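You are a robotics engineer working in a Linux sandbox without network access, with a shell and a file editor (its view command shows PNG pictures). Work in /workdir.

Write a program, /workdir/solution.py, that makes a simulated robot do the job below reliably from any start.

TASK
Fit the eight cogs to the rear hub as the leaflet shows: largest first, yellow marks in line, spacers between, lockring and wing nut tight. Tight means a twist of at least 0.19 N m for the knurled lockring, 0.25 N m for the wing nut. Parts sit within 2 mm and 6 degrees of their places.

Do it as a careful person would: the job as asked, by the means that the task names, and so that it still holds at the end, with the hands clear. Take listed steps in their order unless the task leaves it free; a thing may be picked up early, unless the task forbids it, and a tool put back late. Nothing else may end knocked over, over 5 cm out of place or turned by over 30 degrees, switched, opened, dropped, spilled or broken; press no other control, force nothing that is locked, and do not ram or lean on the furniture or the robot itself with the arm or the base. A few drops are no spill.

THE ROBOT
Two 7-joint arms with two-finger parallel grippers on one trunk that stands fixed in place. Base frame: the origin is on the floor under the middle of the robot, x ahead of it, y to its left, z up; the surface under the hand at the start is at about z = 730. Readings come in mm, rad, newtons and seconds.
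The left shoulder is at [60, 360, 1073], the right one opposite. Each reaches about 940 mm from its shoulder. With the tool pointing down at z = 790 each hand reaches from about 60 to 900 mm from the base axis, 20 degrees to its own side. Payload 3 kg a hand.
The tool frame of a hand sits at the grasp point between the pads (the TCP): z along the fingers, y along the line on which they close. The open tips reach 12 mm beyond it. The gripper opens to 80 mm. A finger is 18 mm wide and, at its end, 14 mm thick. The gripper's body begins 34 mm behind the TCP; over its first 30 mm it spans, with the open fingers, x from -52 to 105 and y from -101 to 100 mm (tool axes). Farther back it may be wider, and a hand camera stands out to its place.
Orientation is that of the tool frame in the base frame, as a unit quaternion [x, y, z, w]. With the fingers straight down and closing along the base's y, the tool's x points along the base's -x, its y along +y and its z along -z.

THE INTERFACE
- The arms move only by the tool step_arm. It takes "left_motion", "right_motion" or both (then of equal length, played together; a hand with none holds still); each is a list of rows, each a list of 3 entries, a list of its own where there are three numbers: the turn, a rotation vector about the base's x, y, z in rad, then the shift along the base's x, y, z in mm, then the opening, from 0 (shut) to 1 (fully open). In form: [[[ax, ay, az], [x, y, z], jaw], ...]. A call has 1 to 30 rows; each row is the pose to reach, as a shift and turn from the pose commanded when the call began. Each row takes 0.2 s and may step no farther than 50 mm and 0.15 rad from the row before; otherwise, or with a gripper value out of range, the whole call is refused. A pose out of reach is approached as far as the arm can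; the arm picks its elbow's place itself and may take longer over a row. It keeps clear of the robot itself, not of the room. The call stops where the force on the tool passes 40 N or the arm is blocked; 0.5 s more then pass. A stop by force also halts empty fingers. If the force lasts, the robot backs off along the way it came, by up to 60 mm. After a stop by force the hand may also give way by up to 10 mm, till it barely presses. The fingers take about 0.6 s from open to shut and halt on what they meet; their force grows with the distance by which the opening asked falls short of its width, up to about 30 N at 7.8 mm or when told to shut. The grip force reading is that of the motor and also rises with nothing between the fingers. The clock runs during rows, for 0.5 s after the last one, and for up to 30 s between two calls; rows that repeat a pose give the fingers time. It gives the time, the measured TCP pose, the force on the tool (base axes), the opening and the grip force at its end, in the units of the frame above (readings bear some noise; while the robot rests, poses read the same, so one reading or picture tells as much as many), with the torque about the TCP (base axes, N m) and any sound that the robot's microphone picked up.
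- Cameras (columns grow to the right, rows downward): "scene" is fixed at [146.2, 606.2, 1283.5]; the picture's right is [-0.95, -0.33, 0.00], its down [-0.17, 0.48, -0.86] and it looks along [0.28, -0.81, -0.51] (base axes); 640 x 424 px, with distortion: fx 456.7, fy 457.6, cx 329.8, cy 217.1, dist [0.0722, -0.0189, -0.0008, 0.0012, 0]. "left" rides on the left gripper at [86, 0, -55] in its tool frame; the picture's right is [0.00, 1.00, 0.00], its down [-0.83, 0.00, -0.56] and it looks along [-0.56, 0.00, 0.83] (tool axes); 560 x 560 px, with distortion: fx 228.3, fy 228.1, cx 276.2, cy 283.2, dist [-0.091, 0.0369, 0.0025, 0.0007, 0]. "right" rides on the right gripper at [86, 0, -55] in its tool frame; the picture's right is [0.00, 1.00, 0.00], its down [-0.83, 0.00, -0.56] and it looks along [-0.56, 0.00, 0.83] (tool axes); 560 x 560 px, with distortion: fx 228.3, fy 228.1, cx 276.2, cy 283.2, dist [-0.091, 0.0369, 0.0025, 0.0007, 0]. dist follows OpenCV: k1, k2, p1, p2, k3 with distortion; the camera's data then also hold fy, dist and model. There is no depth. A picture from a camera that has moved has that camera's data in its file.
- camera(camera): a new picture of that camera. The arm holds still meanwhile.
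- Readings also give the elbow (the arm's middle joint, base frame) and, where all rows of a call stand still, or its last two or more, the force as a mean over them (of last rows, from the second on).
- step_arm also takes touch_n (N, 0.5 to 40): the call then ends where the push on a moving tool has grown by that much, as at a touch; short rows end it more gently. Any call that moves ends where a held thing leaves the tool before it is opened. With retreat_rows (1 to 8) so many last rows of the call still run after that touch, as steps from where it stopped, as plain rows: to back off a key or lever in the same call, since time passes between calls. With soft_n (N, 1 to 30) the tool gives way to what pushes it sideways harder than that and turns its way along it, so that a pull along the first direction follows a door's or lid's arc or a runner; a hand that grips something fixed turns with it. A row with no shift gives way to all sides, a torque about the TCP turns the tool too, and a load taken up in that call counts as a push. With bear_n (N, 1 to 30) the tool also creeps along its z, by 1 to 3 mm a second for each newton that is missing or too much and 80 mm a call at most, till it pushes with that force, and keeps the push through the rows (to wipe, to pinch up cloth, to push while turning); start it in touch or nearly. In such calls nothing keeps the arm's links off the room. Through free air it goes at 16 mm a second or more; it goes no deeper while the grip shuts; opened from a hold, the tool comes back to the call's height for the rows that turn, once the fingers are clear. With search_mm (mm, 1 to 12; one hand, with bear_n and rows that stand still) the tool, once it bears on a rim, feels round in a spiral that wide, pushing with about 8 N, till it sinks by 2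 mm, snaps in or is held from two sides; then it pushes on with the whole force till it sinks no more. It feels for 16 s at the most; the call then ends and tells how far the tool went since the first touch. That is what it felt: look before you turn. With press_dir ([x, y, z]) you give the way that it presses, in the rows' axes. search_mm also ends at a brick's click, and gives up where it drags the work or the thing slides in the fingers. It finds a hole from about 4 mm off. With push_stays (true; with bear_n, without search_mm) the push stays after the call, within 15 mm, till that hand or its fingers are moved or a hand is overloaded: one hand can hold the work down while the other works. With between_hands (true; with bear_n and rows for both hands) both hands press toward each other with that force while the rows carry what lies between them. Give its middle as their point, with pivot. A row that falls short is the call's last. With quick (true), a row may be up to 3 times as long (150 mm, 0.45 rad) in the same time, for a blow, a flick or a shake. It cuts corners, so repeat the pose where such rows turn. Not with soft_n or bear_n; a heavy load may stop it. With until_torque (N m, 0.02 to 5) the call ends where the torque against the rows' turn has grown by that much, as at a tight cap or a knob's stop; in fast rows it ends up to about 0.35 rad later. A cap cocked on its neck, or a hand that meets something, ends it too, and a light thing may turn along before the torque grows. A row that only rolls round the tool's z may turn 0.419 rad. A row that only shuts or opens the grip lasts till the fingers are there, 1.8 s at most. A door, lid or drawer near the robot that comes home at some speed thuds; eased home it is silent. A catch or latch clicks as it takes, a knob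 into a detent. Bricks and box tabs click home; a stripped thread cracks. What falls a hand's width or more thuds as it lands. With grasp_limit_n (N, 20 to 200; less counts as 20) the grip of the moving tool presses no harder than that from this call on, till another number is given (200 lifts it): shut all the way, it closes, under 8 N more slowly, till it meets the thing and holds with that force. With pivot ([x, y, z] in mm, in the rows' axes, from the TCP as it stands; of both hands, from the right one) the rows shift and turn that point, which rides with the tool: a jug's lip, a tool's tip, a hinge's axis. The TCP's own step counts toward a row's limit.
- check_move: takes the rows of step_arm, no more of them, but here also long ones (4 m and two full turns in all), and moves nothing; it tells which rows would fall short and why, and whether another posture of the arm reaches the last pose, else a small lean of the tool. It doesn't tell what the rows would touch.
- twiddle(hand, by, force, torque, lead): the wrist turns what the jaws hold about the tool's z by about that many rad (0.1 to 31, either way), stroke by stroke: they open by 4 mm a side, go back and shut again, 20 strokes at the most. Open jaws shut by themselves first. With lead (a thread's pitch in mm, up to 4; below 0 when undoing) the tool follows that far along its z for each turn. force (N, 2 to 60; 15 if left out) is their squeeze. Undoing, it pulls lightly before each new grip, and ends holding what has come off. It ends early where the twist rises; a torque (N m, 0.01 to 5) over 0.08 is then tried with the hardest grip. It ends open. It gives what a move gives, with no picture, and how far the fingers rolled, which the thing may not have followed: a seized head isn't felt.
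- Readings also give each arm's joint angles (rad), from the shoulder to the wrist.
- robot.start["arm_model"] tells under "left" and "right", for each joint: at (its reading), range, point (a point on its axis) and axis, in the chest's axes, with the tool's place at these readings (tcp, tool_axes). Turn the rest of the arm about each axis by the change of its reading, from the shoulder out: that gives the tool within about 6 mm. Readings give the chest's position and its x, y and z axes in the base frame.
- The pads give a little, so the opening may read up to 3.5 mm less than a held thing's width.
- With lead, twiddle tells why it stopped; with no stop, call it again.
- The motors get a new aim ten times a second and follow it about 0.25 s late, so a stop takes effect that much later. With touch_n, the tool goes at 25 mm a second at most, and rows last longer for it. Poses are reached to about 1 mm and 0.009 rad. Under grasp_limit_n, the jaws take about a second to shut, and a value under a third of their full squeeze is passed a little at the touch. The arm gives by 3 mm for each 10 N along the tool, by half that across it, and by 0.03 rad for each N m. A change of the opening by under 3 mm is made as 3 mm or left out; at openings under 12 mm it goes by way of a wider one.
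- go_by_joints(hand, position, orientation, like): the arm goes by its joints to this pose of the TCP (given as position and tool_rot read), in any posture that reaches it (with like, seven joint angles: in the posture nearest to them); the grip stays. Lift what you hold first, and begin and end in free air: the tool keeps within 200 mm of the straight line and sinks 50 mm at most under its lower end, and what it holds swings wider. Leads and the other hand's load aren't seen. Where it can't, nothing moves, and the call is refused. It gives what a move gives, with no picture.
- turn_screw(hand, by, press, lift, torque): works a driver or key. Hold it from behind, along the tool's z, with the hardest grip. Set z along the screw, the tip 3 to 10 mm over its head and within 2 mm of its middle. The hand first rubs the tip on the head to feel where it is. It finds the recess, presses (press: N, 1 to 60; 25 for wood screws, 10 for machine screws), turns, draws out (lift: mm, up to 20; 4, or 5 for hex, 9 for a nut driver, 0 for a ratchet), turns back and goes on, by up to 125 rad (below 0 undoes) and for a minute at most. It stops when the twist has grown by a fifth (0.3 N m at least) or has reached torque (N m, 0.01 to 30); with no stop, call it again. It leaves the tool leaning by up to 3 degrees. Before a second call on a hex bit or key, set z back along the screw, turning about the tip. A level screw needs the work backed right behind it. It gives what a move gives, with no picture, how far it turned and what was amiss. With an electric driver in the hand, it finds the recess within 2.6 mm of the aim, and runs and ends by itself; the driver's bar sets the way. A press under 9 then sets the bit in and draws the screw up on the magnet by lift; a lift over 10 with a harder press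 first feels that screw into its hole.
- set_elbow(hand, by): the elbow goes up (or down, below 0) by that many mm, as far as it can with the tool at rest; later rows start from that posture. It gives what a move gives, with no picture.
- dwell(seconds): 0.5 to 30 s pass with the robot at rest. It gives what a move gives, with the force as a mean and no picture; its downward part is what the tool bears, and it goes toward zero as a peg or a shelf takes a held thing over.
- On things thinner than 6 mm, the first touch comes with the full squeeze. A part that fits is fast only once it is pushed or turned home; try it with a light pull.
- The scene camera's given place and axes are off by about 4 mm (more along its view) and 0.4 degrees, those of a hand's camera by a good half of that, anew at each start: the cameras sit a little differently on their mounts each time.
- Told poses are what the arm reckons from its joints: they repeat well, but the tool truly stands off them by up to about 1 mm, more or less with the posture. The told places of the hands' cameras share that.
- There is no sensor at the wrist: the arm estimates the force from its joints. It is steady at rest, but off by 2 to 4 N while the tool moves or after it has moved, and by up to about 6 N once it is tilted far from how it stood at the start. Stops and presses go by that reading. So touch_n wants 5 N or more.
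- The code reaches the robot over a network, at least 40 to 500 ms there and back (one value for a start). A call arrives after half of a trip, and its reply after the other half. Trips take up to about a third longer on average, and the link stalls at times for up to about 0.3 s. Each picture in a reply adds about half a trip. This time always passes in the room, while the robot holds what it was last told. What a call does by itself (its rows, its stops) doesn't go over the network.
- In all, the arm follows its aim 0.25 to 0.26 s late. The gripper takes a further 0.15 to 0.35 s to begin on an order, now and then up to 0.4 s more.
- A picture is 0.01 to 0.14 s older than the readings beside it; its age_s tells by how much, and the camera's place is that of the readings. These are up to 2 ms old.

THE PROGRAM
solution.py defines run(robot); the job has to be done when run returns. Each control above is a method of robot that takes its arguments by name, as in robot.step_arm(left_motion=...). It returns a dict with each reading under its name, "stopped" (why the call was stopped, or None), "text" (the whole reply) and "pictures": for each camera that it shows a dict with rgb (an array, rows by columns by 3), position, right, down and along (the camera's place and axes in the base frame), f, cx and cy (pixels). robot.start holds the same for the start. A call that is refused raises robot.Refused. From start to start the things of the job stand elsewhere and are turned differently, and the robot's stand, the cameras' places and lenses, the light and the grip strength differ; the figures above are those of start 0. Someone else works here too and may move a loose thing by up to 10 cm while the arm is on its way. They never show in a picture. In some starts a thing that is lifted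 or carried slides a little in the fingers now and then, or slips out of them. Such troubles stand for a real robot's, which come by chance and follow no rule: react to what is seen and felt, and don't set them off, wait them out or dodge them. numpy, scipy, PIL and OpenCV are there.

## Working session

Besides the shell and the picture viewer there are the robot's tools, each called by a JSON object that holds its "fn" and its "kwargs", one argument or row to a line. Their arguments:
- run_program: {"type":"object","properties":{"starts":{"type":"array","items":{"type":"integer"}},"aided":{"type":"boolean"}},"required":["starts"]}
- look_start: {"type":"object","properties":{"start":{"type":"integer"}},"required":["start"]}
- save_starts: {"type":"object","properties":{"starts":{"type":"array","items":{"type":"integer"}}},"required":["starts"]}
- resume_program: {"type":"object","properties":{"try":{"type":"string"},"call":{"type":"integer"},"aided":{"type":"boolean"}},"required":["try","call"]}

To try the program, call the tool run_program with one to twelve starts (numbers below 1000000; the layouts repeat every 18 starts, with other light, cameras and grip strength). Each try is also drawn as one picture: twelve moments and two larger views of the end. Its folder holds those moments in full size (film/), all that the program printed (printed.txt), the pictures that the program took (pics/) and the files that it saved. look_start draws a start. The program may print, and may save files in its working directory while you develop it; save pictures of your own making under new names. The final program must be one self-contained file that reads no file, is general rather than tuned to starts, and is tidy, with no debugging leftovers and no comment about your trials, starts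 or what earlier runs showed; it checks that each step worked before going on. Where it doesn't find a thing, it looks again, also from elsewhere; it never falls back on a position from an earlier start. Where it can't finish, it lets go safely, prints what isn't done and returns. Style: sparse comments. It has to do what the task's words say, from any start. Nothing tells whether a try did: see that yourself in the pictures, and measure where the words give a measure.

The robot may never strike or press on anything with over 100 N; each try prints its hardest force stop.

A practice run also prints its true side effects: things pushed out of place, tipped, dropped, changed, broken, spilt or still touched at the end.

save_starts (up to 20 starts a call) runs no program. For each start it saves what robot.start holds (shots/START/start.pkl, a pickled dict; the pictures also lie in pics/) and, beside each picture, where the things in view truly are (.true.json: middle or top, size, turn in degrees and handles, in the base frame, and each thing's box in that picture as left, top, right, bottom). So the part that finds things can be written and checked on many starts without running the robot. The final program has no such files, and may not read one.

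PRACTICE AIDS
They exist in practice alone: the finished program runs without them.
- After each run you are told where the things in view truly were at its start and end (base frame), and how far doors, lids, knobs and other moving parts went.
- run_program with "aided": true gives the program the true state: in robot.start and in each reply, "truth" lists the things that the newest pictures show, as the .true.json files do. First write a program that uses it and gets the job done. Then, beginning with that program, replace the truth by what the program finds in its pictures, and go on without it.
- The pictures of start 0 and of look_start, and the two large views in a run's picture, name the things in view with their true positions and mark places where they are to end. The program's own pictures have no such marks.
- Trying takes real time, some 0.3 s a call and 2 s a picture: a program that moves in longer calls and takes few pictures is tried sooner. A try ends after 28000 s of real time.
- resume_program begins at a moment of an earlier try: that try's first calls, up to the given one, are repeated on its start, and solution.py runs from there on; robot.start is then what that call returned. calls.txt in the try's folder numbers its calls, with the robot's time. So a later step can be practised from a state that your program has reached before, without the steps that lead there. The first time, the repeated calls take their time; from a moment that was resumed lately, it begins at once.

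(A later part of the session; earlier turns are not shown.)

```bash
cd /workdir; cat runs/014_start9/solution.py; echo ------------; cat runs/016_start9/solution.py
```

```text
import numpy as np, cv2, time, pickle, json
from scipy.spatial.transform import Rotation as Rot

DOWN = np.array([[-1., 0, 0], [0, 1, 0], [0, 0, -1]])
def Rz(a): return Rot.from_rotvec([0, 0, a]).as_matrix()
def Ry(a): return Rot.from_rotvec([0, a, 0]).as_matrix()
def Rx(a): return Rot.from_rotvec([a, 0, 0]).as_matrix()

class Arm:
    def __init__(s, robot, side):
        s.r, s.side = robot, side
        s.p = np.array(robot.start[side + '_position'], float)
        s.R = Rot.from_quat(robot.start[side + '_tool_rot']).as_matrix()
        s.jaw = robot.start[side + '_width'] / 80
        s.jaw = min(1, s.jaw)
        s.last = robot.start
    def go(s, p=None, R=None, jaw=None, step=40, hold=0, **kw):
        p = s.p if p is None else np.array(p, float)
        R = s.R if R is None else R
        jaw = s.jaw if jaw is None else jaw
        while True:
            d = p - s.p
            w = Rot.from_matrix(R @ s.R.T).as_rotvec()
            n = max(1, int(np.ceil(max(np.linalg.norm(d) / step, np.linalg.norm(w) / 0.13))))
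            m = min(n, 30 - hold)
            rows = [[(w * k / n).tolist(), (d * k / n).tolist(), jaw] for k in range(1, m + 1)]
            if m == n: rows += [rows[-1]] * hold
            out = s.r.step_arm(**{s.side + '_motion': rows}, **kw)
            s.last = out
            s.jaw = jaw
            if out['stopped']:
                s.p = np.array(out[s.side + '_position'], float)
                s.R = Rot.from_quat(out[s.side + '_tool_rot']).as_matrix()
                print('STOP', out['stopped'][:90])
                return out
            s.p = s.p + d * m / n
            s.R = Rot.from_rotvec(w * m / n).as_matrix() @ s.R
            if m == n: return out
    def cam_to(s, c, R):
        return s.go(np.array(c, float) - R @ [86, 0, -55], R)
    def pose(s):
        return np.array(s.last[s.side + '_position'], float), Rot.from_quat(s.last[s.side + '_tool_rot']).as_matrix()
    def rd(s, k): return s.last[s.side + '_' + k]
    def exact(s, p, R, n=2, verbose=False, **kw):
        p = np.array(p, float)
        o = s.go(p, R, hold=1, **kw)
        for i in range(n):
            q, Q = s.pose()
            w = Rot.from_matrix(R @ Q.T).as_rotvec()
            if verbose: print('   err', np.round(p - q, 2), np.round(w, 4))
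            if np.linalg.norm(p - q) < 0.15 and np.linalg.norm(w) < 0.002: break
            o = s.go(s.p + p - q, Rot.from_rotvec(w).as_matrix() @ s.R, hold=1, **kw)
        return o
    def grip(s, jaw, **kw):
        return s.go(jaw=jaw, hold=3, **kw)

def ori(yaw, tilt, roll=0):
    return Rz(np.radians(yaw)) @ Ry(np.radians(tilt)) @ DOWN @ Rz(np.radians(roll))
def show(tag, A, n=None):
    t = [(t['centre'], t['yaw'], t['tilt']) for t in thing(A.last, n)] if n else ''
    print(tag, 'w', A.rd('width'), 'f', A.rd('finger_force'), 'F', A.rd('ft_force'), 'p', A.rd('position'), t, A.last.get('sound', ''))
SLEEVES = [(309,-126),(371,99),(420,200),(653,-27),(265,-247),(578,-242),(695,-82),(658,-40),(491,113),(318,-201),(559,-31),(485,240),(516,124),(383,-237),(376,255),(395,-386),(542,93),(348,88)]
def thing(o, n): return [t for t in o['truth'] if t['name'].startswith(n)]
def layout(robot):
    s = thing(robot.start, 'axle')
    if not s: return -1
    return int(np.argmin([np.hypot(s[0]['centre'][0] - x, s[0]['centre'][1] - y) for x, y in SLEEVES]))
import builtins
_log = open('log.txt', 'w')
def print(*a, **k):
    builtins.print(*a, **k, file=_log); _log.flush()
np.set_printoptions(suppress=True, linewidth=200)
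def notes(o): return [l[:260] for l in o['text'].split('\n') if not l.startswith(('left_', 'right_', 'time', 'chest', 'truth'))]
def sync(A, o):
    A.last = o; A.p, A.R = A.pose(); return o

def run(robot):
    L, R = Arm(robot, 'left'), Arm(robot, 'right')
    c = np.array(thing(robot.start, 'twenty')[0]['centre'])
    H = c + [35, -215, -762]
    def stack(o): return [(t['name'][:6], t['centre'], t['yaw'], t['tilt']) for t in o['truth'] if t['centre'][2] > 790]
    def search(A):
        o = sync(A, robot.step_arm(**{A.side + '_motion': [[[0, 0, 0], [0, 0, 0], 0]] * 3}, bear_n=5, search_mm=3, press_dir=[0, 0, -1]))
        print(' search', A.p - H, A.rd('ft_force'), A.rd('width'), stack(o)[-2:], notes(o)[:1], A.rd('joint angles'))
    R.go(H + [0, -200, 1000], ori(0, 0))
    R.go(H + [0, -150, 950], ori(90, -90, 90), jaw=0.3)
    Q = ori(-80, 0)
    p = c + [0, 0, -8.8]
    L.go(p + [0, 0, 200] - Q[:, 0] * 36, Q, jaw=1)
    L.go(p + [0, 0, 25] - Q[:, 0] * 36, Q)
    L.go(p - Q[:, 0] * 36, Q, step=5, touch_n=8)
    L.go(p, step=4, touch_n=8)
    L.grip(75 / 80)
    L.go(p + [0, 0, 20], step=2)
    L.go([p[0], p[1], 935], step=15)
    L.go(H + [0, 0, 935], ori(-90, 0), step=15); robot.camera(camera='left')
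    L.go(H + [0, 0, 880], step=5, touch_n=8)
    R.go(H + [0, -90, 886.5]); robot.camera(camera='right')
    R.go(H + [0, -35, 886.5], step=5, touch_n=8)
    R.grip(0); show('pinch', R, 'twenty')
    L.grip(1); L.go(L.p + [0, 0, -1.5]); L.go(L.p + [0, 40, 0], step=5); show('away', L, 'twenty')
    L.go(L.p + [0, 60, 60])
    L.go(H + [0, 80, 930], ori(90, 34)); L.go(H + [0, 50, 915]); robot.camera(camera='left')
    R.go(H + [0, -35, 874], step=5); search(R)
    robot.camera(camera='left')
    R.go(R.p + [0, 0, 6], step=3); R.grip(0.15); R.go(R.p + [0, -40, 0], step=5); show('away', R, 'twenty')
    robot.camera(camera='left')
    R.go(H + [0, -200, 1000]); R.go(H + [0, -200, 1000], ori(0, 0)); R.go(H + [0, -250, 1000], ori(-90, 34))
    L.go(H + [0, 250, 1000])
    def put(A, c, yaw0, yaw1, tilt, off, jaw, slide=False, name=''):
        Q = ori(yaw0, tilt); p = H + c - Q @ off
        s = Rz(np.radians(yaw0)) @ [22, 0, 0] * slide
        A.go([p[0], p[1], 960] + s, Q, jaw=jaw)
        A.go(p + s + [0, 0, 35]); robot.camera(camera=A.side)
        A.go(p + s, step=5, touch_n=8)
        if slide: A.go(p, step=3, touch_n=8)
        A.grip(0, grasp_limit_n=20); A.grip(0, grasp_limit_n=200); print(name); show(' grip', A); print(' ', A.rd('joint angles'))
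        A.go(p + [0, 0, 20], step=5); A.go([p[0], p[1], 935])
        Q = ori(yaw1, tilt); h = H - Q @ off
        A.go(h + [0, 0, 920], Q); robot.camera(camera=A.side)
        A.go(h + [0, 0, 874], step=5, touch_n=8); robot.camera(camera=A.side)
        search(A)
        A.go(A.p + [0, 0, 1]); A.grip(min(1, A.rd('width') / 80 + 0.12))
        A.go([A.p[0], A.p[1], 935]); o = robot.camera(camera=A.side); print(' ', stack(o))
        A.go(H + [0, 250 if A is L else -250, 1000])
    T = [-3, 0, 7]
    cogs = [((-140, 310, 762), -115, 80, True), ((80, 215, 762), -60, 80, False), ((80, 320, 762), -105, 80, False), ((-148, 200, 762), -90, 80, False), ((-35, 325, 762), -70, 80, False), ((80, 120, 762), -125, 100, False)]
    sp = [(-80, -125), (70, -125), (-5, -165), (70, -205), (-5, -245), (70, -285), (-5, -325)]
    for i, (c, y, y1, slide) in enumerate(cogs):
        put(R, (*sp[i], 756.5), -90, -90, 34, T, 0.7, name='spacer')
        put(L, c, y1 + y + 90, y1, 34, T, 1, slide, name='cog')
    put(R, (*sp[6], 756.5), -90, -60, 0, [0, 0, 9], 0.7, name='spacer')
    L.go(R=ori(0, 0))
    put(L, (-35, 112, 762), -65, -80, 0, [0, 0, 9.5], 0.8, name='cog')
------------
import numpy as np, cv2, time, pickle, json
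from scipy.spatial.transform import Rotation as Rot

DOWN = np.array([[-1., 0, 0], [0, 1, 0], [0, 0, -1]])
def Rz(a): return Rot.from_rotvec([0, 0, a]).as_matrix()
def Ry(a): return Rot.from_rotvec([0, a, 0]).as_matrix()
def Rx(a): return Rot.from_rotvec([a, 0, 0]).as_matrix()

class Arm:
    def __init__(s, robot, side):
        s.r, s.side = robot, side
        s.p = np.array(robot.start[side + '_position'], float)
        s.R = Rot.from_quat(robot.start[side + '_tool_rot']).as_matrix()
        s.jaw = robot.start[side + '_width'] / 80
        s.jaw = min(1, s.jaw)
        s.last = robot.start
    def go(s, p=None, R=None, jaw=None, step=40, hold=0, **kw):
        p = s.p if p is None else np.array(p, float)
        R = s.R if R is None else R
        jaw = s.jaw if jaw is None else jaw
        while True:
            d = p - s.p
            w = Rot.from_matrix(R @ s.R.T).as_rotvec()
            n = max(1, int(np.ceil(max(np.linalg.norm(d) / step, np.linalg.norm(w) / 0.13))))
            m = min(n, 30 - hold)
            rows = [[(w * k / n).tolist(), (d * k / n).tolist(), jaw] for k in range(1, m + 1)]
            if m == n: rows += [rows[-1]] * hold
            out = s.r.step_arm(**{s.side + '_motion': rows}, **kw)
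            s.last = out
            s.jaw = jaw
            if out['stopped']:
                s.p = np.array(out[s.side + '_position'], float)
                s.R = Rot.from_quat(out[s.side + '_tool_rot']).as_matrix()
                print('STOP', out['stopped'][:90])
                return out
            s.p = s.p + d * m / n
            s.R = Rot.from_rotvec(w * m / n).as_matrix() @ s.R
            if m == n: return out
    def cam_to(s, c, R):
        return s.go(np.array(c, float) - R @ [86, 0, -55], R)
    def pose(s):
        return np.array(s.last[s.side + '_position'], float), Rot.from_quat(s.last[s.side + '_tool_rot']).as_matrix()
    def rd(s, k): return s.last[s.side + '_' + k]
    def exact(s, p, R, n=2, verbose=False, **kw):
        p = np.array(p, float)
        o = s.go(p, R, hold=1, **kw)
        for i in range(n):
            q, Q = s.pose()
            w = Rot.from_matrix(R @ Q.T).as_rotvec()
            if verbose: print('   err', np.round(p - q, 2), np.round(w, 4))
            if np.linalg.norm(p - q) < 0.15 and np.linalg.norm(w) < 0.002: break
            o = s.go(s.p + p - q, Rot.from_rotvec(w).as_matrix() @ s.R, hold=1, **kw)
        return o
    def grip(s, jaw, **kw):
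        return s.go(jaw=jaw, hold=3, **kw)

def ori(yaw, tilt, roll=0):
    return Rz(np.radians(yaw)) @ Ry(np.radians(tilt)) @ DOWN @ Rz(np.radians(roll))
def show(tag, A, n=None):
    t = [(t['centre'], t['yaw'], t['tilt']) for t in thing(A.last, n)] if n else ''
    print(tag, 'w', A.rd('width'), 'f', A.rd('finger_force'), 'F', A.rd('ft_force'), 'p', A.rd('position'), t, A.last.get('sound', ''))
SLEEVES = [(309,-126),(371,99),(420,200),(653,-27),(265,-247),(578,-242),(695,-82),(658,-40),(491,113),(318,-201),(559,-31),(485,240),(516,124),(383,-237),(376,255),(395,-386),(542,93),(348,88)]
def thing(o, n): return [t for t in o['truth'] if t['name'].startswith(n)]
def layout(robot):
    s = thing(robot.start, 'axle')
    if not s: return -1
    return int(np.argmin([np.hypot(s[0]['centre'][0] - x, s[0]['centre'][1] - y) for x, y in SLEEVES]))
import builtins
_log = open('log.txt', 'w')
def print(*a, **k):
    builtins.print(*a, **k, file=_log); _log.flush()
np.set_printoptions(suppress=True, linewidth=200)
def notes(o): return [l[:260] for l in o['text'].split('\n') if not l.startswith(('left_', 'right_', 'time', 'chest', 'truth'))]
def sync(A, o):
    A.last = o; A.p, A.R = A.pose(); return o

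def run(robot):
    L, R = Arm(robot, 'left'), Arm(robot, 'right')
    H = np.array([480., -65, 0])
    def tr(o, n): return [(t['centre'], t['yaw'], t['tilt'], t['foot_top_z']) for t in thing(o, n)]
    def search(A):
        o = sync(A, robot.step_arm(**{A.side + '_motion': [[[0, 0, 0], [0, 0, 0], 0]] * 3}, bear_n=5, search_mm=3, press_dir=[0, 0, -1]))
        print(' search', A.p - H, A.rd('ft_force'), A.rd('width'), notes(o)[1:2], A.rd('joint angles'))
    def pick(c, z, Q, jaw, top=950):
        R.go([c[0], c[1], top], Q, jaw=jaw); R.go([c[0], c[1], z + 15]); R.go([c[0], c[1], z], step=5, touch_n=8)
        R.grip(0); show('grip', R); print(R.rd('joint angles'))
        R.go([c[0], c[1], top], step=25)
    def roll(by, jaw, pre=0, rate=0.41, **kw):
        n = int(np.ceil(abs(by) / rate)); z = R.R[:, 2]
        rows = [[[0, 0, 0], [0, 0, 0], jaw]] * pre + [[(z * by * k / n).tolist(), [0, 0, 0], jaw] for k in range(1, n + 1)]
        t0 = R.last['time_s']; q0 = R.rd('joint angles')[6]
        o = robot.step_arm(right_motion=rows, **kw); R.last = o; R.jaw = jaw
        if o['stopped']: R.p, R.R = R.pose()
        else: R.R = Rot.from_rotvec(z * by).as_matrix() @ R.R
        print('  roll', round(by, 2), 'dq7', round(R.rd('joint angles')[6] - q0, 3), 'dt', round(o['time_s'] - t0, 1), R.pose()[0] - H, 'F', R.rd('ft_force'), 'T', R.rd('wrist_torque'), 'w', R.rd('width'), (o['stopped'] or '')[:110], o.get('sound'))
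        return o
    def creep(n, d):
        for i in range(n):
            o = roll(d, 0, rate=0.05)
    R.go(R=ori(-30, 0))
    pick((340, 35), 755, ori(-30, 0), 0.75)
    R.go(H + [0, 0, 950], ori(0, 0)); roll(-3.9, 0); R.go(H + [0, 0, 925]); R.go(H + [0, 0, 891], step=5, touch_n=6)
    search(R)
    z = R.p[2]
    for k in range(11):
        o = roll(5.2, 0, pre=1, until_torque=0.25)
        if o['stopped']: break
        z -= 0.83
        roll(-5.2, 0.62, pre=1)
        R.go(H + [0, 0, z])
    print(R.rd('joint angles'))
    roll(-0.6, 0.62, pre=1); roll(0.001, 0, pre=1); creep(6, 0.04)
    roll(0.4, 0, rate=0.04, until_torque=0.4)
    roll(0.001, 0.62, pre=1); robot.camera(camera='right')
    R.go(H + [0, 0, 960], jaw=0.8); roll(1.2 - R.rd('joint angles')[6], 0.5); R.go(R=ori(0, 0))
    pick((318, -201), 758, ori(0, 20), 0.5, 900)
    R.go(H + [0, 0, 950]); R.go(H + [0, 0, 928]); search(R)
    R.grip(0.4); R.go(H + [0, 0, 960])
    pick((340, -125), 761, ori(0, 0), 0.5, 920)
    R.go(H + [0, 0, 950]); R.go(H + [0, 0, 920]); search(R)
    R.grip(0.45); R.go(H + [0, 0, 960]); R.go(H + [-50, -220, 900])
    pick((326, -329), 753, ori(1, 0), 0.5, 810)
    R.go(H + [-50, -220, 900]); R.go(H + [0, 0, 950], ori(0, 0)); roll(-2.4, 0); robot.camera(camera='right'); R.go(H + [0, 0, 922]); search(R)
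    z = R.p[2]
    for k in range(20):
        o = roll(np.pi, 0, pre=1, until_torque=0.25)
        if o['stopped']: break
        z -= 0.5
        roll(-np.pi, 0.85, pre=1)
        if k % 2: R.go(H + [0, 0, z])
        if k % 4 == 0: robot.camera(camera='right')
    robot.camera(camera='right')
    creep(6, 0.04)
    roll(0.4, 0, rate=0.04, until_torque=0.4)
    robot.camera(camera='right')
    roll(0.001, 0.85, pre=1)
    R.go(H + [0, 0, 960]); robot.camera(camera='right')
```

```bash
cd /workdir; cat dev/kin.py; cat dev/cam.py | head -60; cat runs/016_start9/log.txt | cut -c1-260 | head -120
```

```text
import numpy as np, pickle
from scipy.spatial.transform import Rotation as Rot
def rod(a,t):
    K=np.array([[0,-a[2],a[1]],[a[2],0,-a[0]],[-a[1],a[0],0]])
    return np.eye(3)+np.sin(t)*K+(1-np.cos(t))*K@K
class Kin:
    def __init__(s,start,side):
        m=start['arm_model'][side]
        C=np.array(start['chest axes']).T; o=np.array(start['chest position'])
        s.at=np.array(m['at']); s.lo,s.hi=np.array(m['range']).T
        s.pt=np.array(m['point'])+o; s.ax=np.array(m['axis']); s.ax/=np.linalg.norm(s.ax,axis=1,keepdims=True)
        s.tcp=np.array(m['tcp'])+o; s.R0=Rot.from_matrix(np.array(m['tool_axes']).T).as_matrix()
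    def fk(s,q):
        R=np.eye(3); t=np.zeros(3); P=[];A=[]
        for p,a,d in zip(s.pt,s.ax,q-s.at):
            P.append(R@p+t); A.append(R@a)
            r=rod(a,d); t=t+R@(p-r@p); R=R@r
        p=R@s.tcp+t; P=np.array(P);A=np.array(A)
        return p,R@s.R0,np.vstack([np.cross(A,p-P).T,A.T*200]),P
    def ik(s,p,R,q,pull=None,n=60):
        q=np.array(q,float)
        for i in range(n):
            a,B,J,_=s.fk(q)
            e=np.r_[p-a,200*Rot.from_matrix(R@B.T).as_rotvec()]
            Ji=J.T@np.linalg.inv(J@J.T+25*np.eye(6)); d=Ji@e
            if pull is not None and i<n-10:
                nv=np.linalg.svd(J)[2][-1]; d=d+nv*np.clip(0.5*nv@pull(q),-0.1,0.1)
            q=np.clip(q+d*min(1,0.3/(abs(d).max()+1e-9)),s.lo+0.02,s.hi-0.02)
        return q,np.linalg.norm(e)
def Rz(a): return Rot.from_rotvec([0, 0, a]).as_matrix()
def Ry(a): return Rot.from_rotvec([0, a, 0]).as_matrix()
def Rx(a): return Rot.from_rotvec([a, 0, 0]).as_matrix()
DOWN = np.array([[-1., 0, 0], [0, 1, 0], [0, 0, -1]])
def ori(yaw, tilt, roll=0): return Rz(np.radians(yaw)) @ Ry(np.radians(tilt)) @ DOWN @ Rz(np.radians(roll))
import numpy as np, cv2, json
class Cam:
    def __init__(s, d, rgb=None):
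        s.p=np.array(d['position'],float)
        M=np.array([d['right'],d['down'],d['along']],float).T
        u,_,vt=np.linalg.svd(M); s.R=u@vt
        s.fx,s.fy,s.cx,s.cy=d['f'],d.get('fy',d['f']),d['cx'],d['cy']
        s.dist=np.array(d.get('dist',[0]*5),float)
        s.rgb=d.get('rgb',rgb)
    @staticmethod
    def load(png):
        return Cam(json.load(open(png[:-4]+'.json')), cv2.imread(png)[:,:,::-1].copy())
    def proj(s,P):
        q=(np.asarray(P,float)-s.p)@s.R
        z=np.maximum(q[...,2],1e-3)
        x,y=q[...,0]/z,q[...,1]/z
        k1,k2,p1,p2,k3=s.dist
        r2=x*x+y*y; g=1+r2*(k1+r2*(k2+r2*k3))
        return np.stack([s.fx*(x*g+2*p1*x*y+p2*(r2+2*x*x))+s.cx, s.fy*(y*g+p1*(r2+2*y*y)+2*p2*x*y)+s.cy],-1)
    def ray(s,uv):
        uv=np.asarray(uv,float)
        xd,yd=(uv[...,0]-s.cx)/s.fx,(uv[...,1]-s.cy)/s.fy
        k1,k2,p1,p2,k3=s.dist
        x,y=xd.copy(),yd.copy()
        for _ in range(30):
            r2=x*x+y*y; g=1+r2*(k1+r2*(k2+r2*k3))
            x,y=x+0.7*((xd-2*p1*x*y-p2*(r2+2*x*x))/g-x),y+0.7*((yd-p1*(r2+2*y*y)-2*p2*x*y)/g-y)
        d=np.stack([x,y,np.ones_like(x)],-1)@s.R.T
        return d/np.linalg.norm(d,axis=-1,keepdims=True)
    def at(s,uv,z):
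        d=s.ray(uv); return s.p+d*((z-s.p[2])/d[...,2])[...,None]
    def plane(s,o,ex,ey,w,h,res):
        a=(np.arange(int(w/res))+.5)*res-w/2; b=(np.arange(int(h/res))+.5)*res-h/2
        P=np.array(o,float)+a[None,:,None]*np.array(ex,float)+b[:,None,None]*np.array(ey,float)
        uv=s.proj(P).astype(np.float32)
        return cv2.remap(s.rgb,uv[...,0],uv[...,1],cv2.INTER_CUBIC)
    def top(s,c,w,h,res):
        # picture right = +y, down = +x (as the hand camera sees it)
        return s.plane(c,[0,1,0],[1,0,0],w,h,res)
def save(f,im): cv2.imwrite(f,np.ascontiguousarray(im[:,:,::-1]) if im.ndim==3 else im)
def grid(ims,cols):
    h=max(i.shape[0] for i in ims); w=max(i.shape[1] for i in ims)
    rows=(len(ims)+cols-1)//cols
    W=np.zeros((rows*h,cols*w,3),np.uint8)
    for k,i in enumerate(ims):
        if i.ndim==2: i=np.dstack([i]*3)
        W[(k//cols)*h:(k//cols)*h+i.shape[0],(k%cols)*w:(k%cols)*w+i.shape[1]]=i
    return W
def bright(im,g=0.7): return (255*(im/255.)**g).astype(np.uint8)
grip w 39.8 f 23.1 F [0.3, -1.0, -0.2] p [340.6, 34.9, 755.6]  
[0.609, 0.513, 0.267, 2.382, -0.478, 0.29, 1.826]
  roll -3.9 dq7 -3.891 dt 3.1 [  0.4  -0.1 950.5] F [0.1, -1.9, -0.1] T [0.16, -0.13, 0.05] w 39.8  None
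 search [ -0.4  -0.1 887.6] [0.3, -2.5, 0.2] 39.9 ['the right tool went since the first touch: [0.0, 0.0, 0.0]'] [0.105, 0.223, 0.497, 2.351, -0.183, 0.602, -3.161]
  roll 5.2 dq7 5.037 dt 6.1 [ -0.8   0.2 886.9] F [-1.1, -2.2, -4.1] T [0.26, -0.42, -0.01] w 39.9  None
  roll -5.2 dq7 -5.028 dt 4.0 [ -0.9   0.3 887.5] F [0.6, -1.3, -0.8] T [0.16, -0.1, 0.02] w 49.9  None
  roll 5.2 dq7 5.041 dt 4.4 [ -0.5   0.6 886. ] F [-3.8, -2.2, -0.8] T [0.13, -0.18, 0.17] w 39.9  None
  roll -5.2 dq7 -5.046 dt 4.0 [ -0.1   0.6 886.8] F [-0.6, -1.4, 0.3] T [0.12, -0.24, 0.04] w 49.9  None
  roll 5.2 dq7 5.034 dt 4.1 [ -0.8   0.6 885. ] F [-4.3, 0.2, 0.4] T [0.21, -0.23, 0.04] w 39.9  None
  roll -5.2 dq7 -5.044 dt 3.8 [  0.4   0.4 885.9] F [0.1, -1.9, -0.4] T [0.26, -0.08, 0.03] w 49.9  None
  roll 5.2 dq7 5.03 dt 4.3 [ -0.3   0.6 884.2] F [-3.8, 0.0, -0.1] T [0.14, 0.0, 0.08] w 39.9  None
  roll -5.2 dq7 -5.037 dt 4.2 [ -0.1   0.3 885.8] F [0.5, -1.3, -1.3] T [0.11, 0.04, -0.1] w 49.9  None
  roll 5.2 dq7 5.018 dt 5.6 [ -0.6   0.5 883.4] F [-2.7, -3.0, -0.6] T [0.29, -0.06, 0.1] w 40.0  None
  roll -5.2 dq7 -5.039 dt 4.2 [  0.3   0.2 884.3] F [-0.7, -1.9, -0.6] T [0.17, -0.16, 0.06] w 50.1  None
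  roll 5.2 dq7 5.039 dt 4.3 [ -0.2   0.5 882.4] F [-0.5, -3.3, -0.7] T [0.15, -0.15, 0.07] w 40.0  None
  roll -5.2 dq7 -5.028 dt 3.8 [  0.5  -0.1 883.8] F [-0.4, -0.8, 0.3] T [0.11, -0.23, 0.08] w 50.1  None
  roll 5.2 dq7 5.011 dt 3.9 [ -0.7   0.7 882. ] F [-3.4, 1.0, -0.1] T [0.2, -0.04, 0.15] w 40.0  None
  roll -5.2 dq7 -5.03 dt 4.3 [  0.1   0.5 883.3] F [-1.1, -1.9, -0.5] T [0.18, -0.14, 0.05] w 50.1  None
  roll 5.2 dq7 1.309 dt 2.3 [  0.1   0.  881.4] F [-1.0, -0.6, -0.6] T [0.09, -0.22, 0.03] w 40.0 stopped in row 6 (right hand): the torque grew by the amount asked; the commanded pose is now the measured one None
[0.278, 0.222, 0.325, 2.351, -0.124, 0.585, -1.841]
  roll -0.6 dq7 -0.578 dt 1.8 [ -0.1   0.4 881.7] F [-0.4, -1.0, -0.5] T [0.12, -0.21, -0.07] w 49.9  None
  roll 0.0 dq7 0.005 dt 2.1 [  0.    0.3 881.7] F [-0.4, -0.4, -0.5] T [0.04, -0.21, -0.02] w 39.9  None
  roll 0.04 dq7 0.03 dt 1.0 [  0.    0.4 881.7] F [-1.0, -1.5, -0.1] T [0.06, -0.22, 0.28] w 40.0  None
  roll 0.04 dq7 0.04 dt 1.1 [  0.1   0.3 881.6] F [0.3, -1.1, -0.2] T [0.04, -0.08, 0.26] w 40.0  None
  roll 0.04 dq7 0.038 dt 1.0 [  0.2   0.3 881.6] F [-0.3, -1.7, 0.4] T [0.15, -0.13, 0.25] w 40.0  None
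  roll 0.04 dq7 0.039 dt 1.0 [  0.2   0.3 881.6] F [-0.1, -1.3, -0.3] T [0.15, -0.16, 0.15] w 40.0  None
  roll 0.04 dq7 0.04 dt 1.0 [ -0.1   0.3 881.6] F [-0.9, -1.8, -0.4] T [0.14, -0.15, 0.08] w 39.9  None
  roll 0.04 dq7 0.033 dt 1.0 [  0.1   0.2 881.6] F [0.7, -2.3, -1.4] T [0.15, -0.05, 0.34] w 39.9  None
  roll 0.4 dq7 0.388 dt 3.2 [  0.    0.  881.5] F [-0.7, -2.8, 0.6] T [0.18, -0.12, 0.24] w 39.9  None
  roll 0.0 dq7 0.008 dt 1.4 [  0.    0.  881.5] F [-0.5, -2.2, -0.1] T [0.17, -0.13, -0.02] w 49.9  None
  roll 3.07 dq7 3.074 dt 2.4 [  0.   -0.1 959.7] F [0.1, -1.7, -0.6] T [0.15, -0.15, 0.05] w 39.9  None
grip w 17.3 f 22.4 F [-0.3, -2.5, -1.0] p [318.2, -201.0, 758.0]  
[0.291, 0.276, 0.206, 2.77, 0.265, 0.422, 0.236]
 search [ -0.2   0.3 894.5] [0.7, -3.8, -2.5] 17.3 ['the right tool went since the first touch: [0.0, 0.8, 0.0]'] [0.323, 0.314, 0.246, 2.114, 0.119, 1.025, 0.478]
grip w 21.1 f 22.9 F [-0.5, -1.0, 0.3] p [339.8, -125.4, 760.5]  
[0.515, 0.326, 0.075, 2.761, -0.449, 0.058, 1.033]
 search [ -0.1   0.9 899.7] [-1.0, -1.8, -0.2] 21.1 ['the right tool went since the first touch: [0.2, 0.8, -0.1]'] [0.222, 0.183, 0.386, 2.349, -0.122, 0.623, 0.702]
STOP stopped in row 2 (right hand): the force on the tool passed its limit at 40 N (the reading
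STOP stopped in row 2 (right hand): the force on the tool changed by as much as was asked; the 
grip w 0.0 f 17.7 F [-0.8, -1.2, 0.1] p [327.3, -327.6, 772.9]  
[-1.95, -0.304, 2.452, 2.892, 1.51, 0.19, -1.002]
  roll -2.4 dq7 -2.038 dt 2.0 [ -0.9  -1.  949.9] F [-0.2, -2.7, -1.3] T [0.28, -0.11, -0.01] w 0.0  None
 search [ -2.4  -4.5 917.6] [1.2, -3.2, 6.8] 0.0 ['the right tool went since the first touch: [-1.5, -2.9, 0.0]'] [-1.403, -0.283, 2.021, 2.347, 0.398, 0.705, -2.066]
  roll 3.14 dq7 2.741 dt 3.9 [ -3.2  -3.3 917.4] F [-1.6, -0.7, 1.9] T [0.18, -0.24, 0.04] w 0.0  None
  roll -3.14 dq7 -2.755 dt 3.2 [ -3.2  -3.4 915.6] F [0.5, -0.5, -0.2] T [0.07, 0.02, 0.0] w 67.6  None
  roll 3.14 dq7 2.658 dt 4.1 [ -2.8  -3.1 917.5] F [-0.9, -3.2, 2.4] T [0.16, -0.21, 0.06] w 0.0 stopped in row 9 (right hand): the held thing left the tool; the commanded pose is now the measured one None
  roll 0.04 dq7 0.038 dt 1.5 [ -2.8  -3.3 917.5] F [-0.2, -1.4, -1.0] T [0.12, -0.14, 0.1] w 0.0  None
  roll 0.04 dq7 0.037 dt 1.0 [ -2.8  -3.4 917.5] F [-0.9, -0.8, -0.1] T [0.06, -0.23, 0.09] w 0.0  None
  roll 0.04 dq7 0.036 dt 1.0 [ -2.8  -3.4 917.5] F [-1.0, -0.9, -1.1] T [0.17, -0.3, 0.1] w 0.0  None
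  roll 0.04 dq7 0.041 dt 1.0 [ -2.8  -3.5 917.5] F [-0.3, -1.2, -0.8] T [0.14, -0.18, 0.04] w 0.0  None
  roll 0.04 dq7 0.038 dt 1.0 [ -2.7  -3.5 917.5] F [-0.6, -1.1, -1.2] T [-0.01, -0.17, 0.12] w 0.0  None
  roll 0.04 dq7 0.033 dt 1.0 [ -2.8  -3.5 917.5] F [-0.6, -1.2, -0.6] T [0.07, -0.15, 0.05] w 0.0  None
  roll 0.4 dq7 0.374 dt 2.8 [ -3.   -3.3 917.7] F [0.0, -1.6, -1.6] T [0.09, -0.01, -0.01] w 0.0  None
  roll 0.0 dq7 -0.002 dt 2.3 [ -3.   -3.4 917.6] F [0.0, -1.5, -1.8] T [0.09, -0.02, -0.01] w 68.2  None
```

View /workdir/start0/pics/000_scene.png

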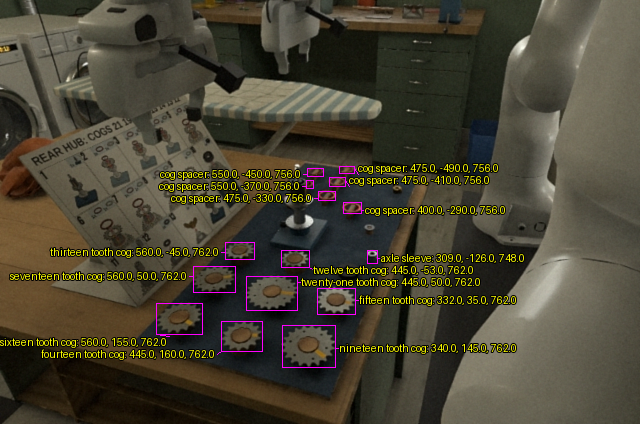

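```bash
cd /workdir; cat runs/014_start9/log.txt | cut -c1-330 | head -70; echo; cat runs/015_start9/log.txt | cut -c1-300 | head -50
```

```text
pinch w 1.8 f 23.1 F [5.4, -2.3, -1.3] p [479.9, -100.9, 886.6] [([480.0, -65.0, 886.0], -90.0, 0)] 
away w 80.0 f 0.0 F [-1.5, -0.3, -1.5] p [480.4, -25.9, 878.8] [([480.0, -65.0, 885.0], -90.0, 0)] 
 search [ -0.9 -35.8 846. ] [6.4, -2.1, 1.7] 1.8 [('twenty', [480.0, -65.0, 843.0], -91.0, 3)] ["right joints allow a turn about the tool's z of: [3.316, -2.269]"] [0.363, 0.565, -0.216, 2.374, 1.784, 1.595, -1.328]
away w 11.8 f 0.0 F [5.9, 3.9, 5.3] p [478.8, -137.7, 854.1] [([480.0, -65.0, 835.0], -90.0, 0)] 
spacer
 grip w 41.2 f 22.4 F [1.9, -1.9, 0.2] p [399.7, -191.4, 763.7]  
  [0.284, 0.339, 0.084, 2.62, 1.644, 0.529, 0.33]
 search [ -0.6  -1.1 851.7] [3.1, -2.3, -0.4] 41.2 [('twenty', [480.0, -65.0, 835.0], -90.0, 0), ('cog sp', [480.0, -65.0, 844.0], -90.0, 0)] ["right joints allow a turn about the tool's z of: [1.047, -6.283]"] [0.347, 0.274, 0.223, 2.4, 1.279, 0.456, 0.949]
  [('twenty', [480.0, -65.0, 835.0], -90.0, 0), ('cog sp', [480.0, -65.0, 837.0], -91.0, 0)]
cog
 grip w 78.4 f 23.0 F [-1.0, 4.1, -1.2] p [339.8, 246.3, 769.2]  
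  [0.176, 0.26, 0.045, 2.742, 1.002, 0.648, 0.216]
 search [  0.2   1.1 851.2] [-2.8, 2.2, 0.2] 78.0 [('ninete', [480.0, -65.0, 840.0], -90.0, 0), ('cog sp', [480.0, -65.0, 837.0], -90.0, 0)] ["left joints allow a turn about the tool's z of: [6.283, -0.873]"] [0.442, 0.456, 0.318, 2.15, 1.026, 0.435, 1.18]
  [('twenty', [480.0, -65.0, 835.0], -90.0, 0), ('ninete', [480.0, -65.0, 840.0], -90.0, 0), ('cog sp', [480.0, -65.0, 837.0], -90.0, 0)]
spacer
 grip w 41.2 f 22.7 F [2.3, -2.1, 0.3] p [549.9, -191.5, 764.4]  
  [0.138, 0.538, 0.11, 2.238, 1.21, 0.559, 0.689]
 search [ -0.9  -2.2 856.1] [3.1, 0.6, 0.1] 41.2 [('ninete', [480.0, -65.0, 839.0], -90.0, 0), ('cog sp', [480.0, -65.0, 837.0], -90.0, 0)] ["right joints allow a turn about the tool's z of: [1.047, -6.283]"] [0.33, 0.262, 0.239, 2.407, 1.272, 0.456, 0.965]
  [('twenty', [480.0, -65.0, 835.0], -90.0, 0), ('cog sp', [480.0, -65.0, 842.0], -90.0, 0), ('ninete', [480.0, -65.0, 839.0], -90.0, 0), ('cog sp', [480.0, -65.0, 837.0], -90.0, 0)]
cog
 grip w 70.5 f 23.0 F [-1.4, 2.3, 3.0] p [560.3, 151.3, 770.1]  
  [0.188, 0.552, 0.204, 2.208, 1.585, 0.339, 0.742]
 search [  0.1   1.3 855.7] [-2.1, 4.1, 0.6] 70.5 [('sevent', [480.0, -65.0, 848.0], -90.0, 0), ('cog sp', [480.0, -65.0, 837.0], -90.0, 0)] ["left joints allow a turn about the tool's z of: [6.283, -0.873]"] [0.422, 0.447, 0.337, 2.157, 0.998, 0.429, 1.204]
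  [('twenty', [480.0, -65.0, 835.0], -90.0, 0), ('cog sp', [480.0, -65.0, 842.0], -90.0, 0), ('ninete', [480.0, -65.0, 839.0], -90.0, 0), ('sevent', [480.0, -65.0, 844.0], -90.0, 0), ('cog sp', [480.0, -65.0, 837.0], -90.0, 0)]
spacer
 grip w 41.2 f 22.9 F [2.1, -1.5, 0.0] p [474.6, -231.3, 764.0]  
  [0.133, 0.417, 0.07, 2.464, 1.358, 0.569, 0.483]
 search [ -0.6   0.2 872.9] [2.0, -0.3, 1.0] 41.1 [('cog sp', [480.0, -65.0, 866.0], -90.0, 10), ('cog sp', [480.0, -65.0, 837.0], -90.0, 0)] ["right joints allow a turn about the tool's z of: [1.047, -4.712]"] [0.33, 0.218, 0.237, 2.417, 1.22, 0.48, 1.021]
  [('twenty', [480.0, -65.0, 835.0], -90.0, 0), ('cog sp', [480.0, -65.0, 842.0], -90.0, 0), ('ninete', [480.0, -65.0, 839.0], -90.0, 0), ('sevent', [480.0, -65.0, 844.0], -90.0, 0), ('cog sp', [480.0, -65.0, 866.0], -90.0, 9), ('cog sp', [480.0, -65.0, 837.0], -90.0, 0)]
cog
 grip w 66.6 f 23.2 F [-1.5, 3.6, 2.4] p [560.2, 255.8, 769.6]  
  [0.047, 0.576, 0.024, 2.121, 0.757, 0.841, 0.572]
 search [ -0.4   0.8 860.4] [-1.5, 3.1, 1.1] 66.6 [('cog sp', [480.0, -65.0, 847.0], -90.0, 0), ('cog sp', [480.0, -65.0, 837.0], -90.0, 0)] ["left joints allow a turn about the tool's z of: [6.283, -0.873]"] [0.433, 0.435, 0.325, 2.161, 1.025, 0.438, 1.185]
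  [('twenty', [480.0, -65.0, 835.0], -90.0, 0), ('cog sp', [480.0, -65.0, 842.0], -90.0, 0), ('ninete', [480.0, -65.0, 839.0], -90.0, 0), ('sevent', [480.0, -65.0, 844.0], -90.0, 0), ('sixtee', [480.0, -65.0, 849.0], -90.0, 0), ('cog sp', [480.0, -65.0, 846.0], -90.0, 0), ('cog sp', [480.0, -65.0, 837.0], -90.0, 0)]
spacer
 grip w 41.1 f 22.7 F [1.7, -1.8, -0.8] p [550.3, -271.4, 763.9]  
  [0.042, 0.52, 0.033, 2.264, 1.124, 0.648, 0.621]
 search [ -0.9  -1.7 865.2] [2.7, -0.1, -0.3] 41.2 [('cog sp', [480.0, -65.0, 846.0], -90.0, 0), ('cog sp', [480.0, -65.0, 837.0], -90.0, 0)] ["right joints allow a turn about the tool's z of: [1.047, -6.283]"] [0.323, 0.237, 0.244, 2.416, 1.246, 0.464, 0.995]
  [('twenty', [480.0, -65.0, 835.0], -90.0, 0), ('cog sp', [480.0, -65.0, 842.0], -90.0, 0), ('ninete', [480.0, -65.0, 839.0], -90.0, 0), ('cog sp', [480.0, -65.0, 851.0], -90.0, 0), ('sevent', [480.0, -65.0, 844.0], -90.0, 0), ('sixtee', [480.0, -65.0, 849.0], -90.0, 0), ('cog sp', [480.0, -65.0, 846.0], -90.0, 0), ('cog sp', [
cog
 grip w 62.5 f 23.3 F [-2.1, 3.6, 0.7] p [332.0, 136.5, 768.7]  
  [0.394, 0.288, 0.197, 2.697, 1.745, 0.489, 0.267]
 search [  0.5   1.4 865.1] [-1.9, 1.1, -0.7] 62.5 [('fiftee', [480.0, -65.0, 858.0], -90.0, 0), ('cog sp', [480.0, -65.0, 837.0], -90.0, 0)] ["left joints allow a turn about the tool's z of: [6.283, -0.873]"] [0.436, 0.424, 0.319, 2.162, 1.007, 0.449, 1.206]
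  [('twenty', [480.0, -65.0, 835.0], -90.0, 0), ('cog sp', [480.0, -65.0, 842.0], -90.0, 0), ('ninete', [480.0, -65.0, 839.0], -90.0, 0), ('cog sp', [480.0, -65.0, 851.0], -90.0, 0), ('sevent', [480.0, -65.0, 844.0], -90.0, 0), ('sixtee', [480.0, -65.0, 849.0], -90.0, 0), ('cog sp', [480.0, -65.0, 846.0], -90.0, 0), ('fiftee', [
spacer
 grip w 41.1 f 22.7 F [1.7, -1.3, -0.7] p [475.2, -311.5, 763.7]  
  [0.021, 0.408, -0.024, 2.477, 1.215, 0.653, 0.431]
 search [ -1.1  -1.8 870. ] [3.4, -2.1, 0.4] 41.1 [('cog sp', [480.0, -65.0, 863.0], -90.0, 0), ('cog sp', [480.0, -65.0, 837.0], -90.0, 0)] ["right joints allow a turn about the tool's z of: [1.047, -4.712]"] [0.326, 0.223, 0.243, 2.421, 1.236, 0.468, 1.007]
  [('twenty', [480.0, -65.0, 835.0], -90.0, 0), ('cog sp', [480.0, -65.0, 842.0], -90.0, 0), ('ninete', [480.0, -65.0, 839.0], -90.0, 0), ('cog sp', [480.0, -65.0, 851.0], -90.0, 0), ('sevent', [480.0, -65.0, 844.0], -90.0, 0), ('sixtee', [480.0, -65.0, 849.0], -90.0, 0), ('cog sp', [480.0, -65.0, 846.0], -91.0, 0), ('fiftee', [
cog
 grip w 58.8 f 17.7 F [0.0, 1.3, 1.6] p [444.5, 261.4, 769.1]  
  [0.145, 0.342, 0.017, 2.581, 1.569, 0.552, 0.396]
 search [  0.1   1.4 869.7] [0.2, 2.7, 1.8] 58.8 [('fourte', [480.0, -65.0, 862.0], -90.0, 0), ('cog sp', [480.0, -65.0, 837.0], -90.0, 0)] ["left joints allow a turn about the tool's z of: [6.283, -0.873]"] [0.445, 0.41, 0.311, 2.166, 0.993, 0.454, 1.222]
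  [('twenty', [480.0, -65.0, 835.0], -90.0, 0), ('cog sp', [480.0, -65.0, 842.0], -90.0, 0), ('ninete', [480.0, -65.0, 839.0], -90.0, 0), ('cog sp', [480.0, -65.0, 851.0], -90.0, 0), ('sevent', [480.0, -65.0, 844.0], -90.0, 0), ('sixtee', [480.0, -65.0, 849.0], -90.0, 0), ('cog sp', [480.0, -65.0, 846.0], -91.0, 0), ('fiftee', [
spacer
 grip w 41.1 f 23.0 F [2.2, -1.0, -0.6] p [549.2, -351.3, 764.2]  
  [-0.054, 0.524, -0.052, 2.248, 1.035, 0.742, 0.559]
 search [ -0.8   0.5 878.3] [2.2, -1.2, 0.1] 40.8 [('fourte', [480.0, -65.0, 858.0], -90.0, 0), ('cog sp', [480.0, -65.0, 837.0], -90.0, 0)] ["right joints allow a turn about the tool's z of: [1.047, -4.712]"] [0.33, 0.202, 0.243, 2.424, 1.22, 0.469, 1.033]
  [('twenty', [480.0, -65.0, 835.0], -90.0, 0), ('cog sp', [480.0, -65.0, 842.0], -90.0, 0), ('ninete', [480.0, -65.0, 839.0], -90.0, 0), ('cog sp', [480.0, -65.0, 851.0], -90.0, 0), ('sevent', [480.0, -65.0, 844.0], -90.0, 0), ('cog sp', [480.0, -66.0, 867.0], -91.0, 17), ('sixtee', [480.0, -65.0, 849.0], -90.0, 0), ('cog sp', 
cog
 grip w 54.6 f 23.0 F [-1.0, 2.4, 1.1] p [559.9, 55.9, 769.1]  
  [0.265, 0.674, 0.182, 1.979, 0.808, 0.691, 0.86]
 search [ -0.5   0.9 874.1] [-1.8, -0.5, 2.7] 54.6 [('thirte', [480.0, -65.0, 867.0], -90.0, 1), ('cog sp', [480.0, -65.0, 837.0], -90.0, 0)] ["left joints allow a turn about the tool's z of: [6.283, -0.698]"] [0.464, 0.398, 0.377, 2.203, 1.274, 0.202, 1.306]
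  [('twenty', [480.0, -65.0, 835.0], -90.0, 0), ('cog sp', [480.0, -65.0, 842.0], -90.0, 0), ('ninete', [480.0, -65.0, 839.0], -90.0, 0), ('cog sp', [480.0, -65.0, 851.0], -90.0, 0), ('sevent', [480.0, -65.0, 844.0], -90.0, 0), ('cog sp', [480.0, -65.0, 860.0], -91.0, 0), ('sixtee', [480.0, -65.0, 849.0], -90.0, 0), ('cog sp', [
spacer
 grip w 41.0 f 22.7 F [0.6, -2.4, -0.2] p [474.9, -389.4, 765.7]  
  [-0.117, 0.36, 0.031, 2.628, -0.068, 0.155, 1.55]
 search [ -0.5  -0.3 876. ] [-0.3, -1.0, 1.0] 41.0 [('thirte', [480.0, -65.0, 863.0], -90.0, 0), ('cog sp', [480.0, -65.0, 837.0], -90.0, 0)] ["right joints allow a turn about the tool's z of: [0.349, -5.934]"] [0.236, 0.237, 0.365, 2.354, -0.162, 0.571, 1.78]
  [('twenty', [480.0, -65.0, 835.0], -90.0, 0), ('cog sp', [480.0, -65.0, 842.0], -90.0, 0), ('ninete', [480.0, -65.0, 839.0], -90.0, 0), ('cog sp', [480.0, -65.0, 851.0], -90.0, 0), ('sevent', [480.0, -65.0, 844.0], -90.0, 0), ('cog sp', [480.0, -65.0, 860.0], -91.0, 0), ('sixtee', [480.0, -65.0, 849.0], -90.0, 0), ('cog sp', [
cog

[('axle sleeve', [318.0, -201.0, 748.0], [18.0, 18.0, 18.0], [739.0, 757.0])]
down w 59.9 f 0.1 F [-0.5, -1.6, 0.7] p [340.6, 35.3, 753.6] [] 
grip w 40.0 f 18.4 F [-0.6, -1.8, 1.0] p [340.7, 35.1, 753.7] [] 
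[0.641, 0.515, 0.241, 2.382, -0.442, 0.279, 1.799]
 search [  0.5   0.3 886.1] [0.2, -1.4, 0.5] 39.9 ["right joints allow a turn about the tool's z of: [1.396, -4.887]", 'the right tool went since the first touch: [0.0, 0.0, 0.0]', 'stopped in row 3 (right hand): it sank and bears again, or is held from two sides; the commanded pose is now the measu
ring w 39.9 f 18.4 F [0.2, -1.4, 0.5] p [480.5, -64.7, 886.1] [] 
twiddle {'by': 30, 'lead': 1, 'force': 20, 'torque': 0.35} 64 [ -0.6   0.4 884. ] ['fingers rolled: 16.755', 'strokes: 6'] [] [0.28, -0.06, 0.12]
twiddle {'by': 30, 'lead': 1, 'force': 20, 'torque': 0.35} 65 [ -0.5   0.2 881.8] ['fingers rolled: 15.708', 'strokes: 6'] [] [0.1, -0.27, 0.0]
[('axle sleeve', [318.0, -201.0, 748.0], [18.0, 18.0, 18.0], [739.0, 757.0])]
down w 39.9 f 0.0 F [-0.2, -2.8, -1.0] p [317.7, -201.0, 757.6] [([318.0, -201.0, 748.0], 1.0, 0)] 
grip w 17.4 f 19.1 F [0.3, -2.8, -1.4] p [317.8, -200.9, 757.5] [([318.0, -201.0, 748.0], 1.0, 0)] 
[0.449, 0.274, 0.075, 2.763, 0.356, 0.44, 0.178]
 search [ -0.4  -0.5 895.6] [0.9, -2.1, -0.7] 17.4 ["right joints allow a turn about the tool's z of: [1.745, -4.887]", 'the right tool went since the first touch: [-0.4, -0.5, 0.1]', 'stopped in row 3 (right hand): it sank and bears again, or is held from two sides; the commanded pose is now the me
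sleeve w 17.4 f 19.0 F [0.9, -2.1, -0.7] p [479.6, -65.5, 895.6] [([480.0, -65.0, 886.0], 1.0, 1)] 
open w 32.4 f 0.0 F [0.4, -2.9, -1.1] p [479.6, -65.5, 895.6] [([480.0, -65.0, 881.0], 1.0, 0)] 
[('axle sleeve', [480.0, -65.0, 881.0], [18.0, 18.0, 18.0], [872.0, 890.0])]
down w 40.4 f 0.1 F [-0.3, -1.3, 0.4] p [340.3, -125.7, 760.1] [] 
grip w 21.1 f 22.9 F [-1.0, -1.3, 0.1] p [340.3, -125.5, 760.1] [] 
[0.59, 0.323, 0.042, 2.772, -0.262, 0.049, 0.895]
 search [  0.3   0.7 899.3] [0.0, -2.4, -0.5] 20.8 ["right joints allow a turn about the tool's z of: [1.396, -4.887]", 'the right tool went since the first touch: [-0.1, 1.2, 0.0]', 'stopped in row 3 (right hand): it sank and bears again, or is held from two sides; the commanded pose is now the mea
washer w 20.8 f 21.8 F [0.0, -2.4, -0.5] p [480.3, -64.3, 899.3] [] 
open w 35.8 f 0.1 F [-0.1, -2.2, -0.6] p [480.4, -64.3, 899.3] [] 
[('axle sleeve', [480.0, -65.0, 881.0], [18.0, 18.0, 18.0], [872.0, 890.0])]
down w 39.8 f 0.0 F [0.2, -1.2, -0.2] p [326.6, -328.8, 915.1] [] 
grip w 0.0 f 0.1 F [0.2, -1.0, 0.0] p [326.6, -328.8, 915.1] [] 
[0.925, -1.012, -1.101, 3.032, -1.045, 1.061, 0.794]
 search [   0.3    0.  1004.9] [-0.8, -1.7, -1.3] 0.0 ["right joints allow a turn about the tool's z of: [1.396, -4.887]"] [1.602, -0.038, -0.988, 2.276, -0.04, 0.887, 0.62]
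nut w 0.0 f 0.0 F [-0.8, -1.7, -1.3] p [480.3, -65.0, 1004.9] [] 
[]
```

```bash
cd /workdir; sed -n '/^def run/,$p' runs/018_start18/solution.py; ls runs/018_start18 runs/014_start9; head -20 runs/014_start9/calls.txt; cat runs/014_start9/printed.txt | tail -20; sed -n '/^def run/,$p' runs/020_start26/solution.py; cat runs/020_start26/log.txt | cut -c1-400 | head -30
```

```text
def run(robot):
    L, R = Arm(robot, 'left'), Arm(robot, 'right')
    c = np.array(thing(robot.start, 'twenty')[0]['centre'])
    H = c + [35, -215, -762]
    sl = np.array(SLEEVES[layout(robot)] + (748,)) if layout(robot) >= 0 else None
    meta = []
    def snap(A, tag):
        o = robot.camera(camera=A.side); pic = o['pictures'][A.side]
        meta.append(dict(tag=tag, side=A.side, pose=A.pose(), width=A.rd('width'), q=A.rd('joint angles'), pic=pic))
    Q = ori(0, 34)
    L.cam_to([540, 170, 1130], Q); R.cam_to([540, -250, 1130], Q); snap(L, 'high'); snap(R, 'high')
    L.cam_to(H + [10, 300, 1000], Q); R.cam_to(H + [10, -280, 1000], Q); snap(L, 'mid'); snap(R, 'mid')
    L.cam_to(H + [10, 100, 1020], Q); snap(L, 'mid')
    L.go(H + [0, 0, 950], ori(80, 34)); snap(L, 'hub34')
    L.go(H + [-35, 112, 815], ori(100, 34)); snap(L, 'cog12')
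    L.go(H + [-35, 215, 830], ori(100, 34)); L.go(R=ori(-80, 0)); snap(L, 'cog21')
    L.go(H + [0, 380, 1000], ori(0, 0))
    R.cam_to(H + [10, -90, 1020], Q); snap(R, 'mid')
    R.go(H + [0, 0, 945], ori(0, 0)); snap(R, 'hub0')
    R.go(H + [-140, 100, 930]); R.go(H + [-140, 100, 800]); snap(R, 'ring')
    R.go(H + [-140, -60, 805]); snap(R, 'washer')
    R.go(H + [-5, -245, 810], ori(-90, 34)); snap(R, 'spacer')
    R.go(H + [-150, -260, 810]); snap(R, 'nut')
    if sl is not None:
        R.go(H + [0, -300, 1000])
        A = L if sl[1] > H[1] else R
        Q = ori(90 if A is L else -90, 34)
        A.go([sl[0], sl[1], 960], Q); A.go([sl[0], sl[1], 830], touch_n=10); snap(A, 'sleeve')
    pickle.dump(dict(H=H, sleeve=sl, views=meta), open('views.pkl', 'wb'))
runs/014_start9:
calls.txt
film
film.png
log.txt
pics
printed.txt
solution.py

runs/018_start18:
calls.txt
film
film.png
log.txt
pics
printed.txt
solution.py
views.pkl
1 1.3 s step_arm
2 4.7 s step_arm
3 7.8 s step_arm
4 9.6 s step_arm
5 11.4 s step_arm
6 14.0 s step_arm
7 15.8 s step_arm
8 18.6 s step_arm
9 21.6 s step_arm
10 25.4 s step_arm
11 25.7 s camera
12 28.9 s step_arm
13 30.3 s step_arm
14 30.6 s camera
15 33.8 s step_arm
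16 35.8 s step_arm
17 37.8 s step_arm
18 38.9 s step_arm
19 41.3 s step_arm
20 42.7 s step_arm
def run(robot):
    L, R = Arm(robot, 'left'), Arm(robot, 'right')
    meta = []
    def snap(A):
        meta.append(dict(side=A.side, L=L.pose(), R=R.pose(), pic=robot.camera(camera=A.side)['pictures'][A.side]))
    L.go([450, 300, 1050], ori(0, 0)); snap(L)
    L.go([450, 190, 980], ori(90, 90), hold=2)
    for yaw in (0, 90, -60):
        R.go([450, -30, 1000], ori(yaw, 0), hold=2); snap(L)
    R.go([450, -350, 1050], ori(0, 0))
    L.go([620, 330, 900], ori(90, 70), hold=2); snap(L)
    L.go([450, 350, 1050], ori(0, 0))
    R.go([590, -300, 880], ori(-90, 70), hold=2); snap(R)
    pickle.dump(meta, open('views.pkl', 'wb'))
```

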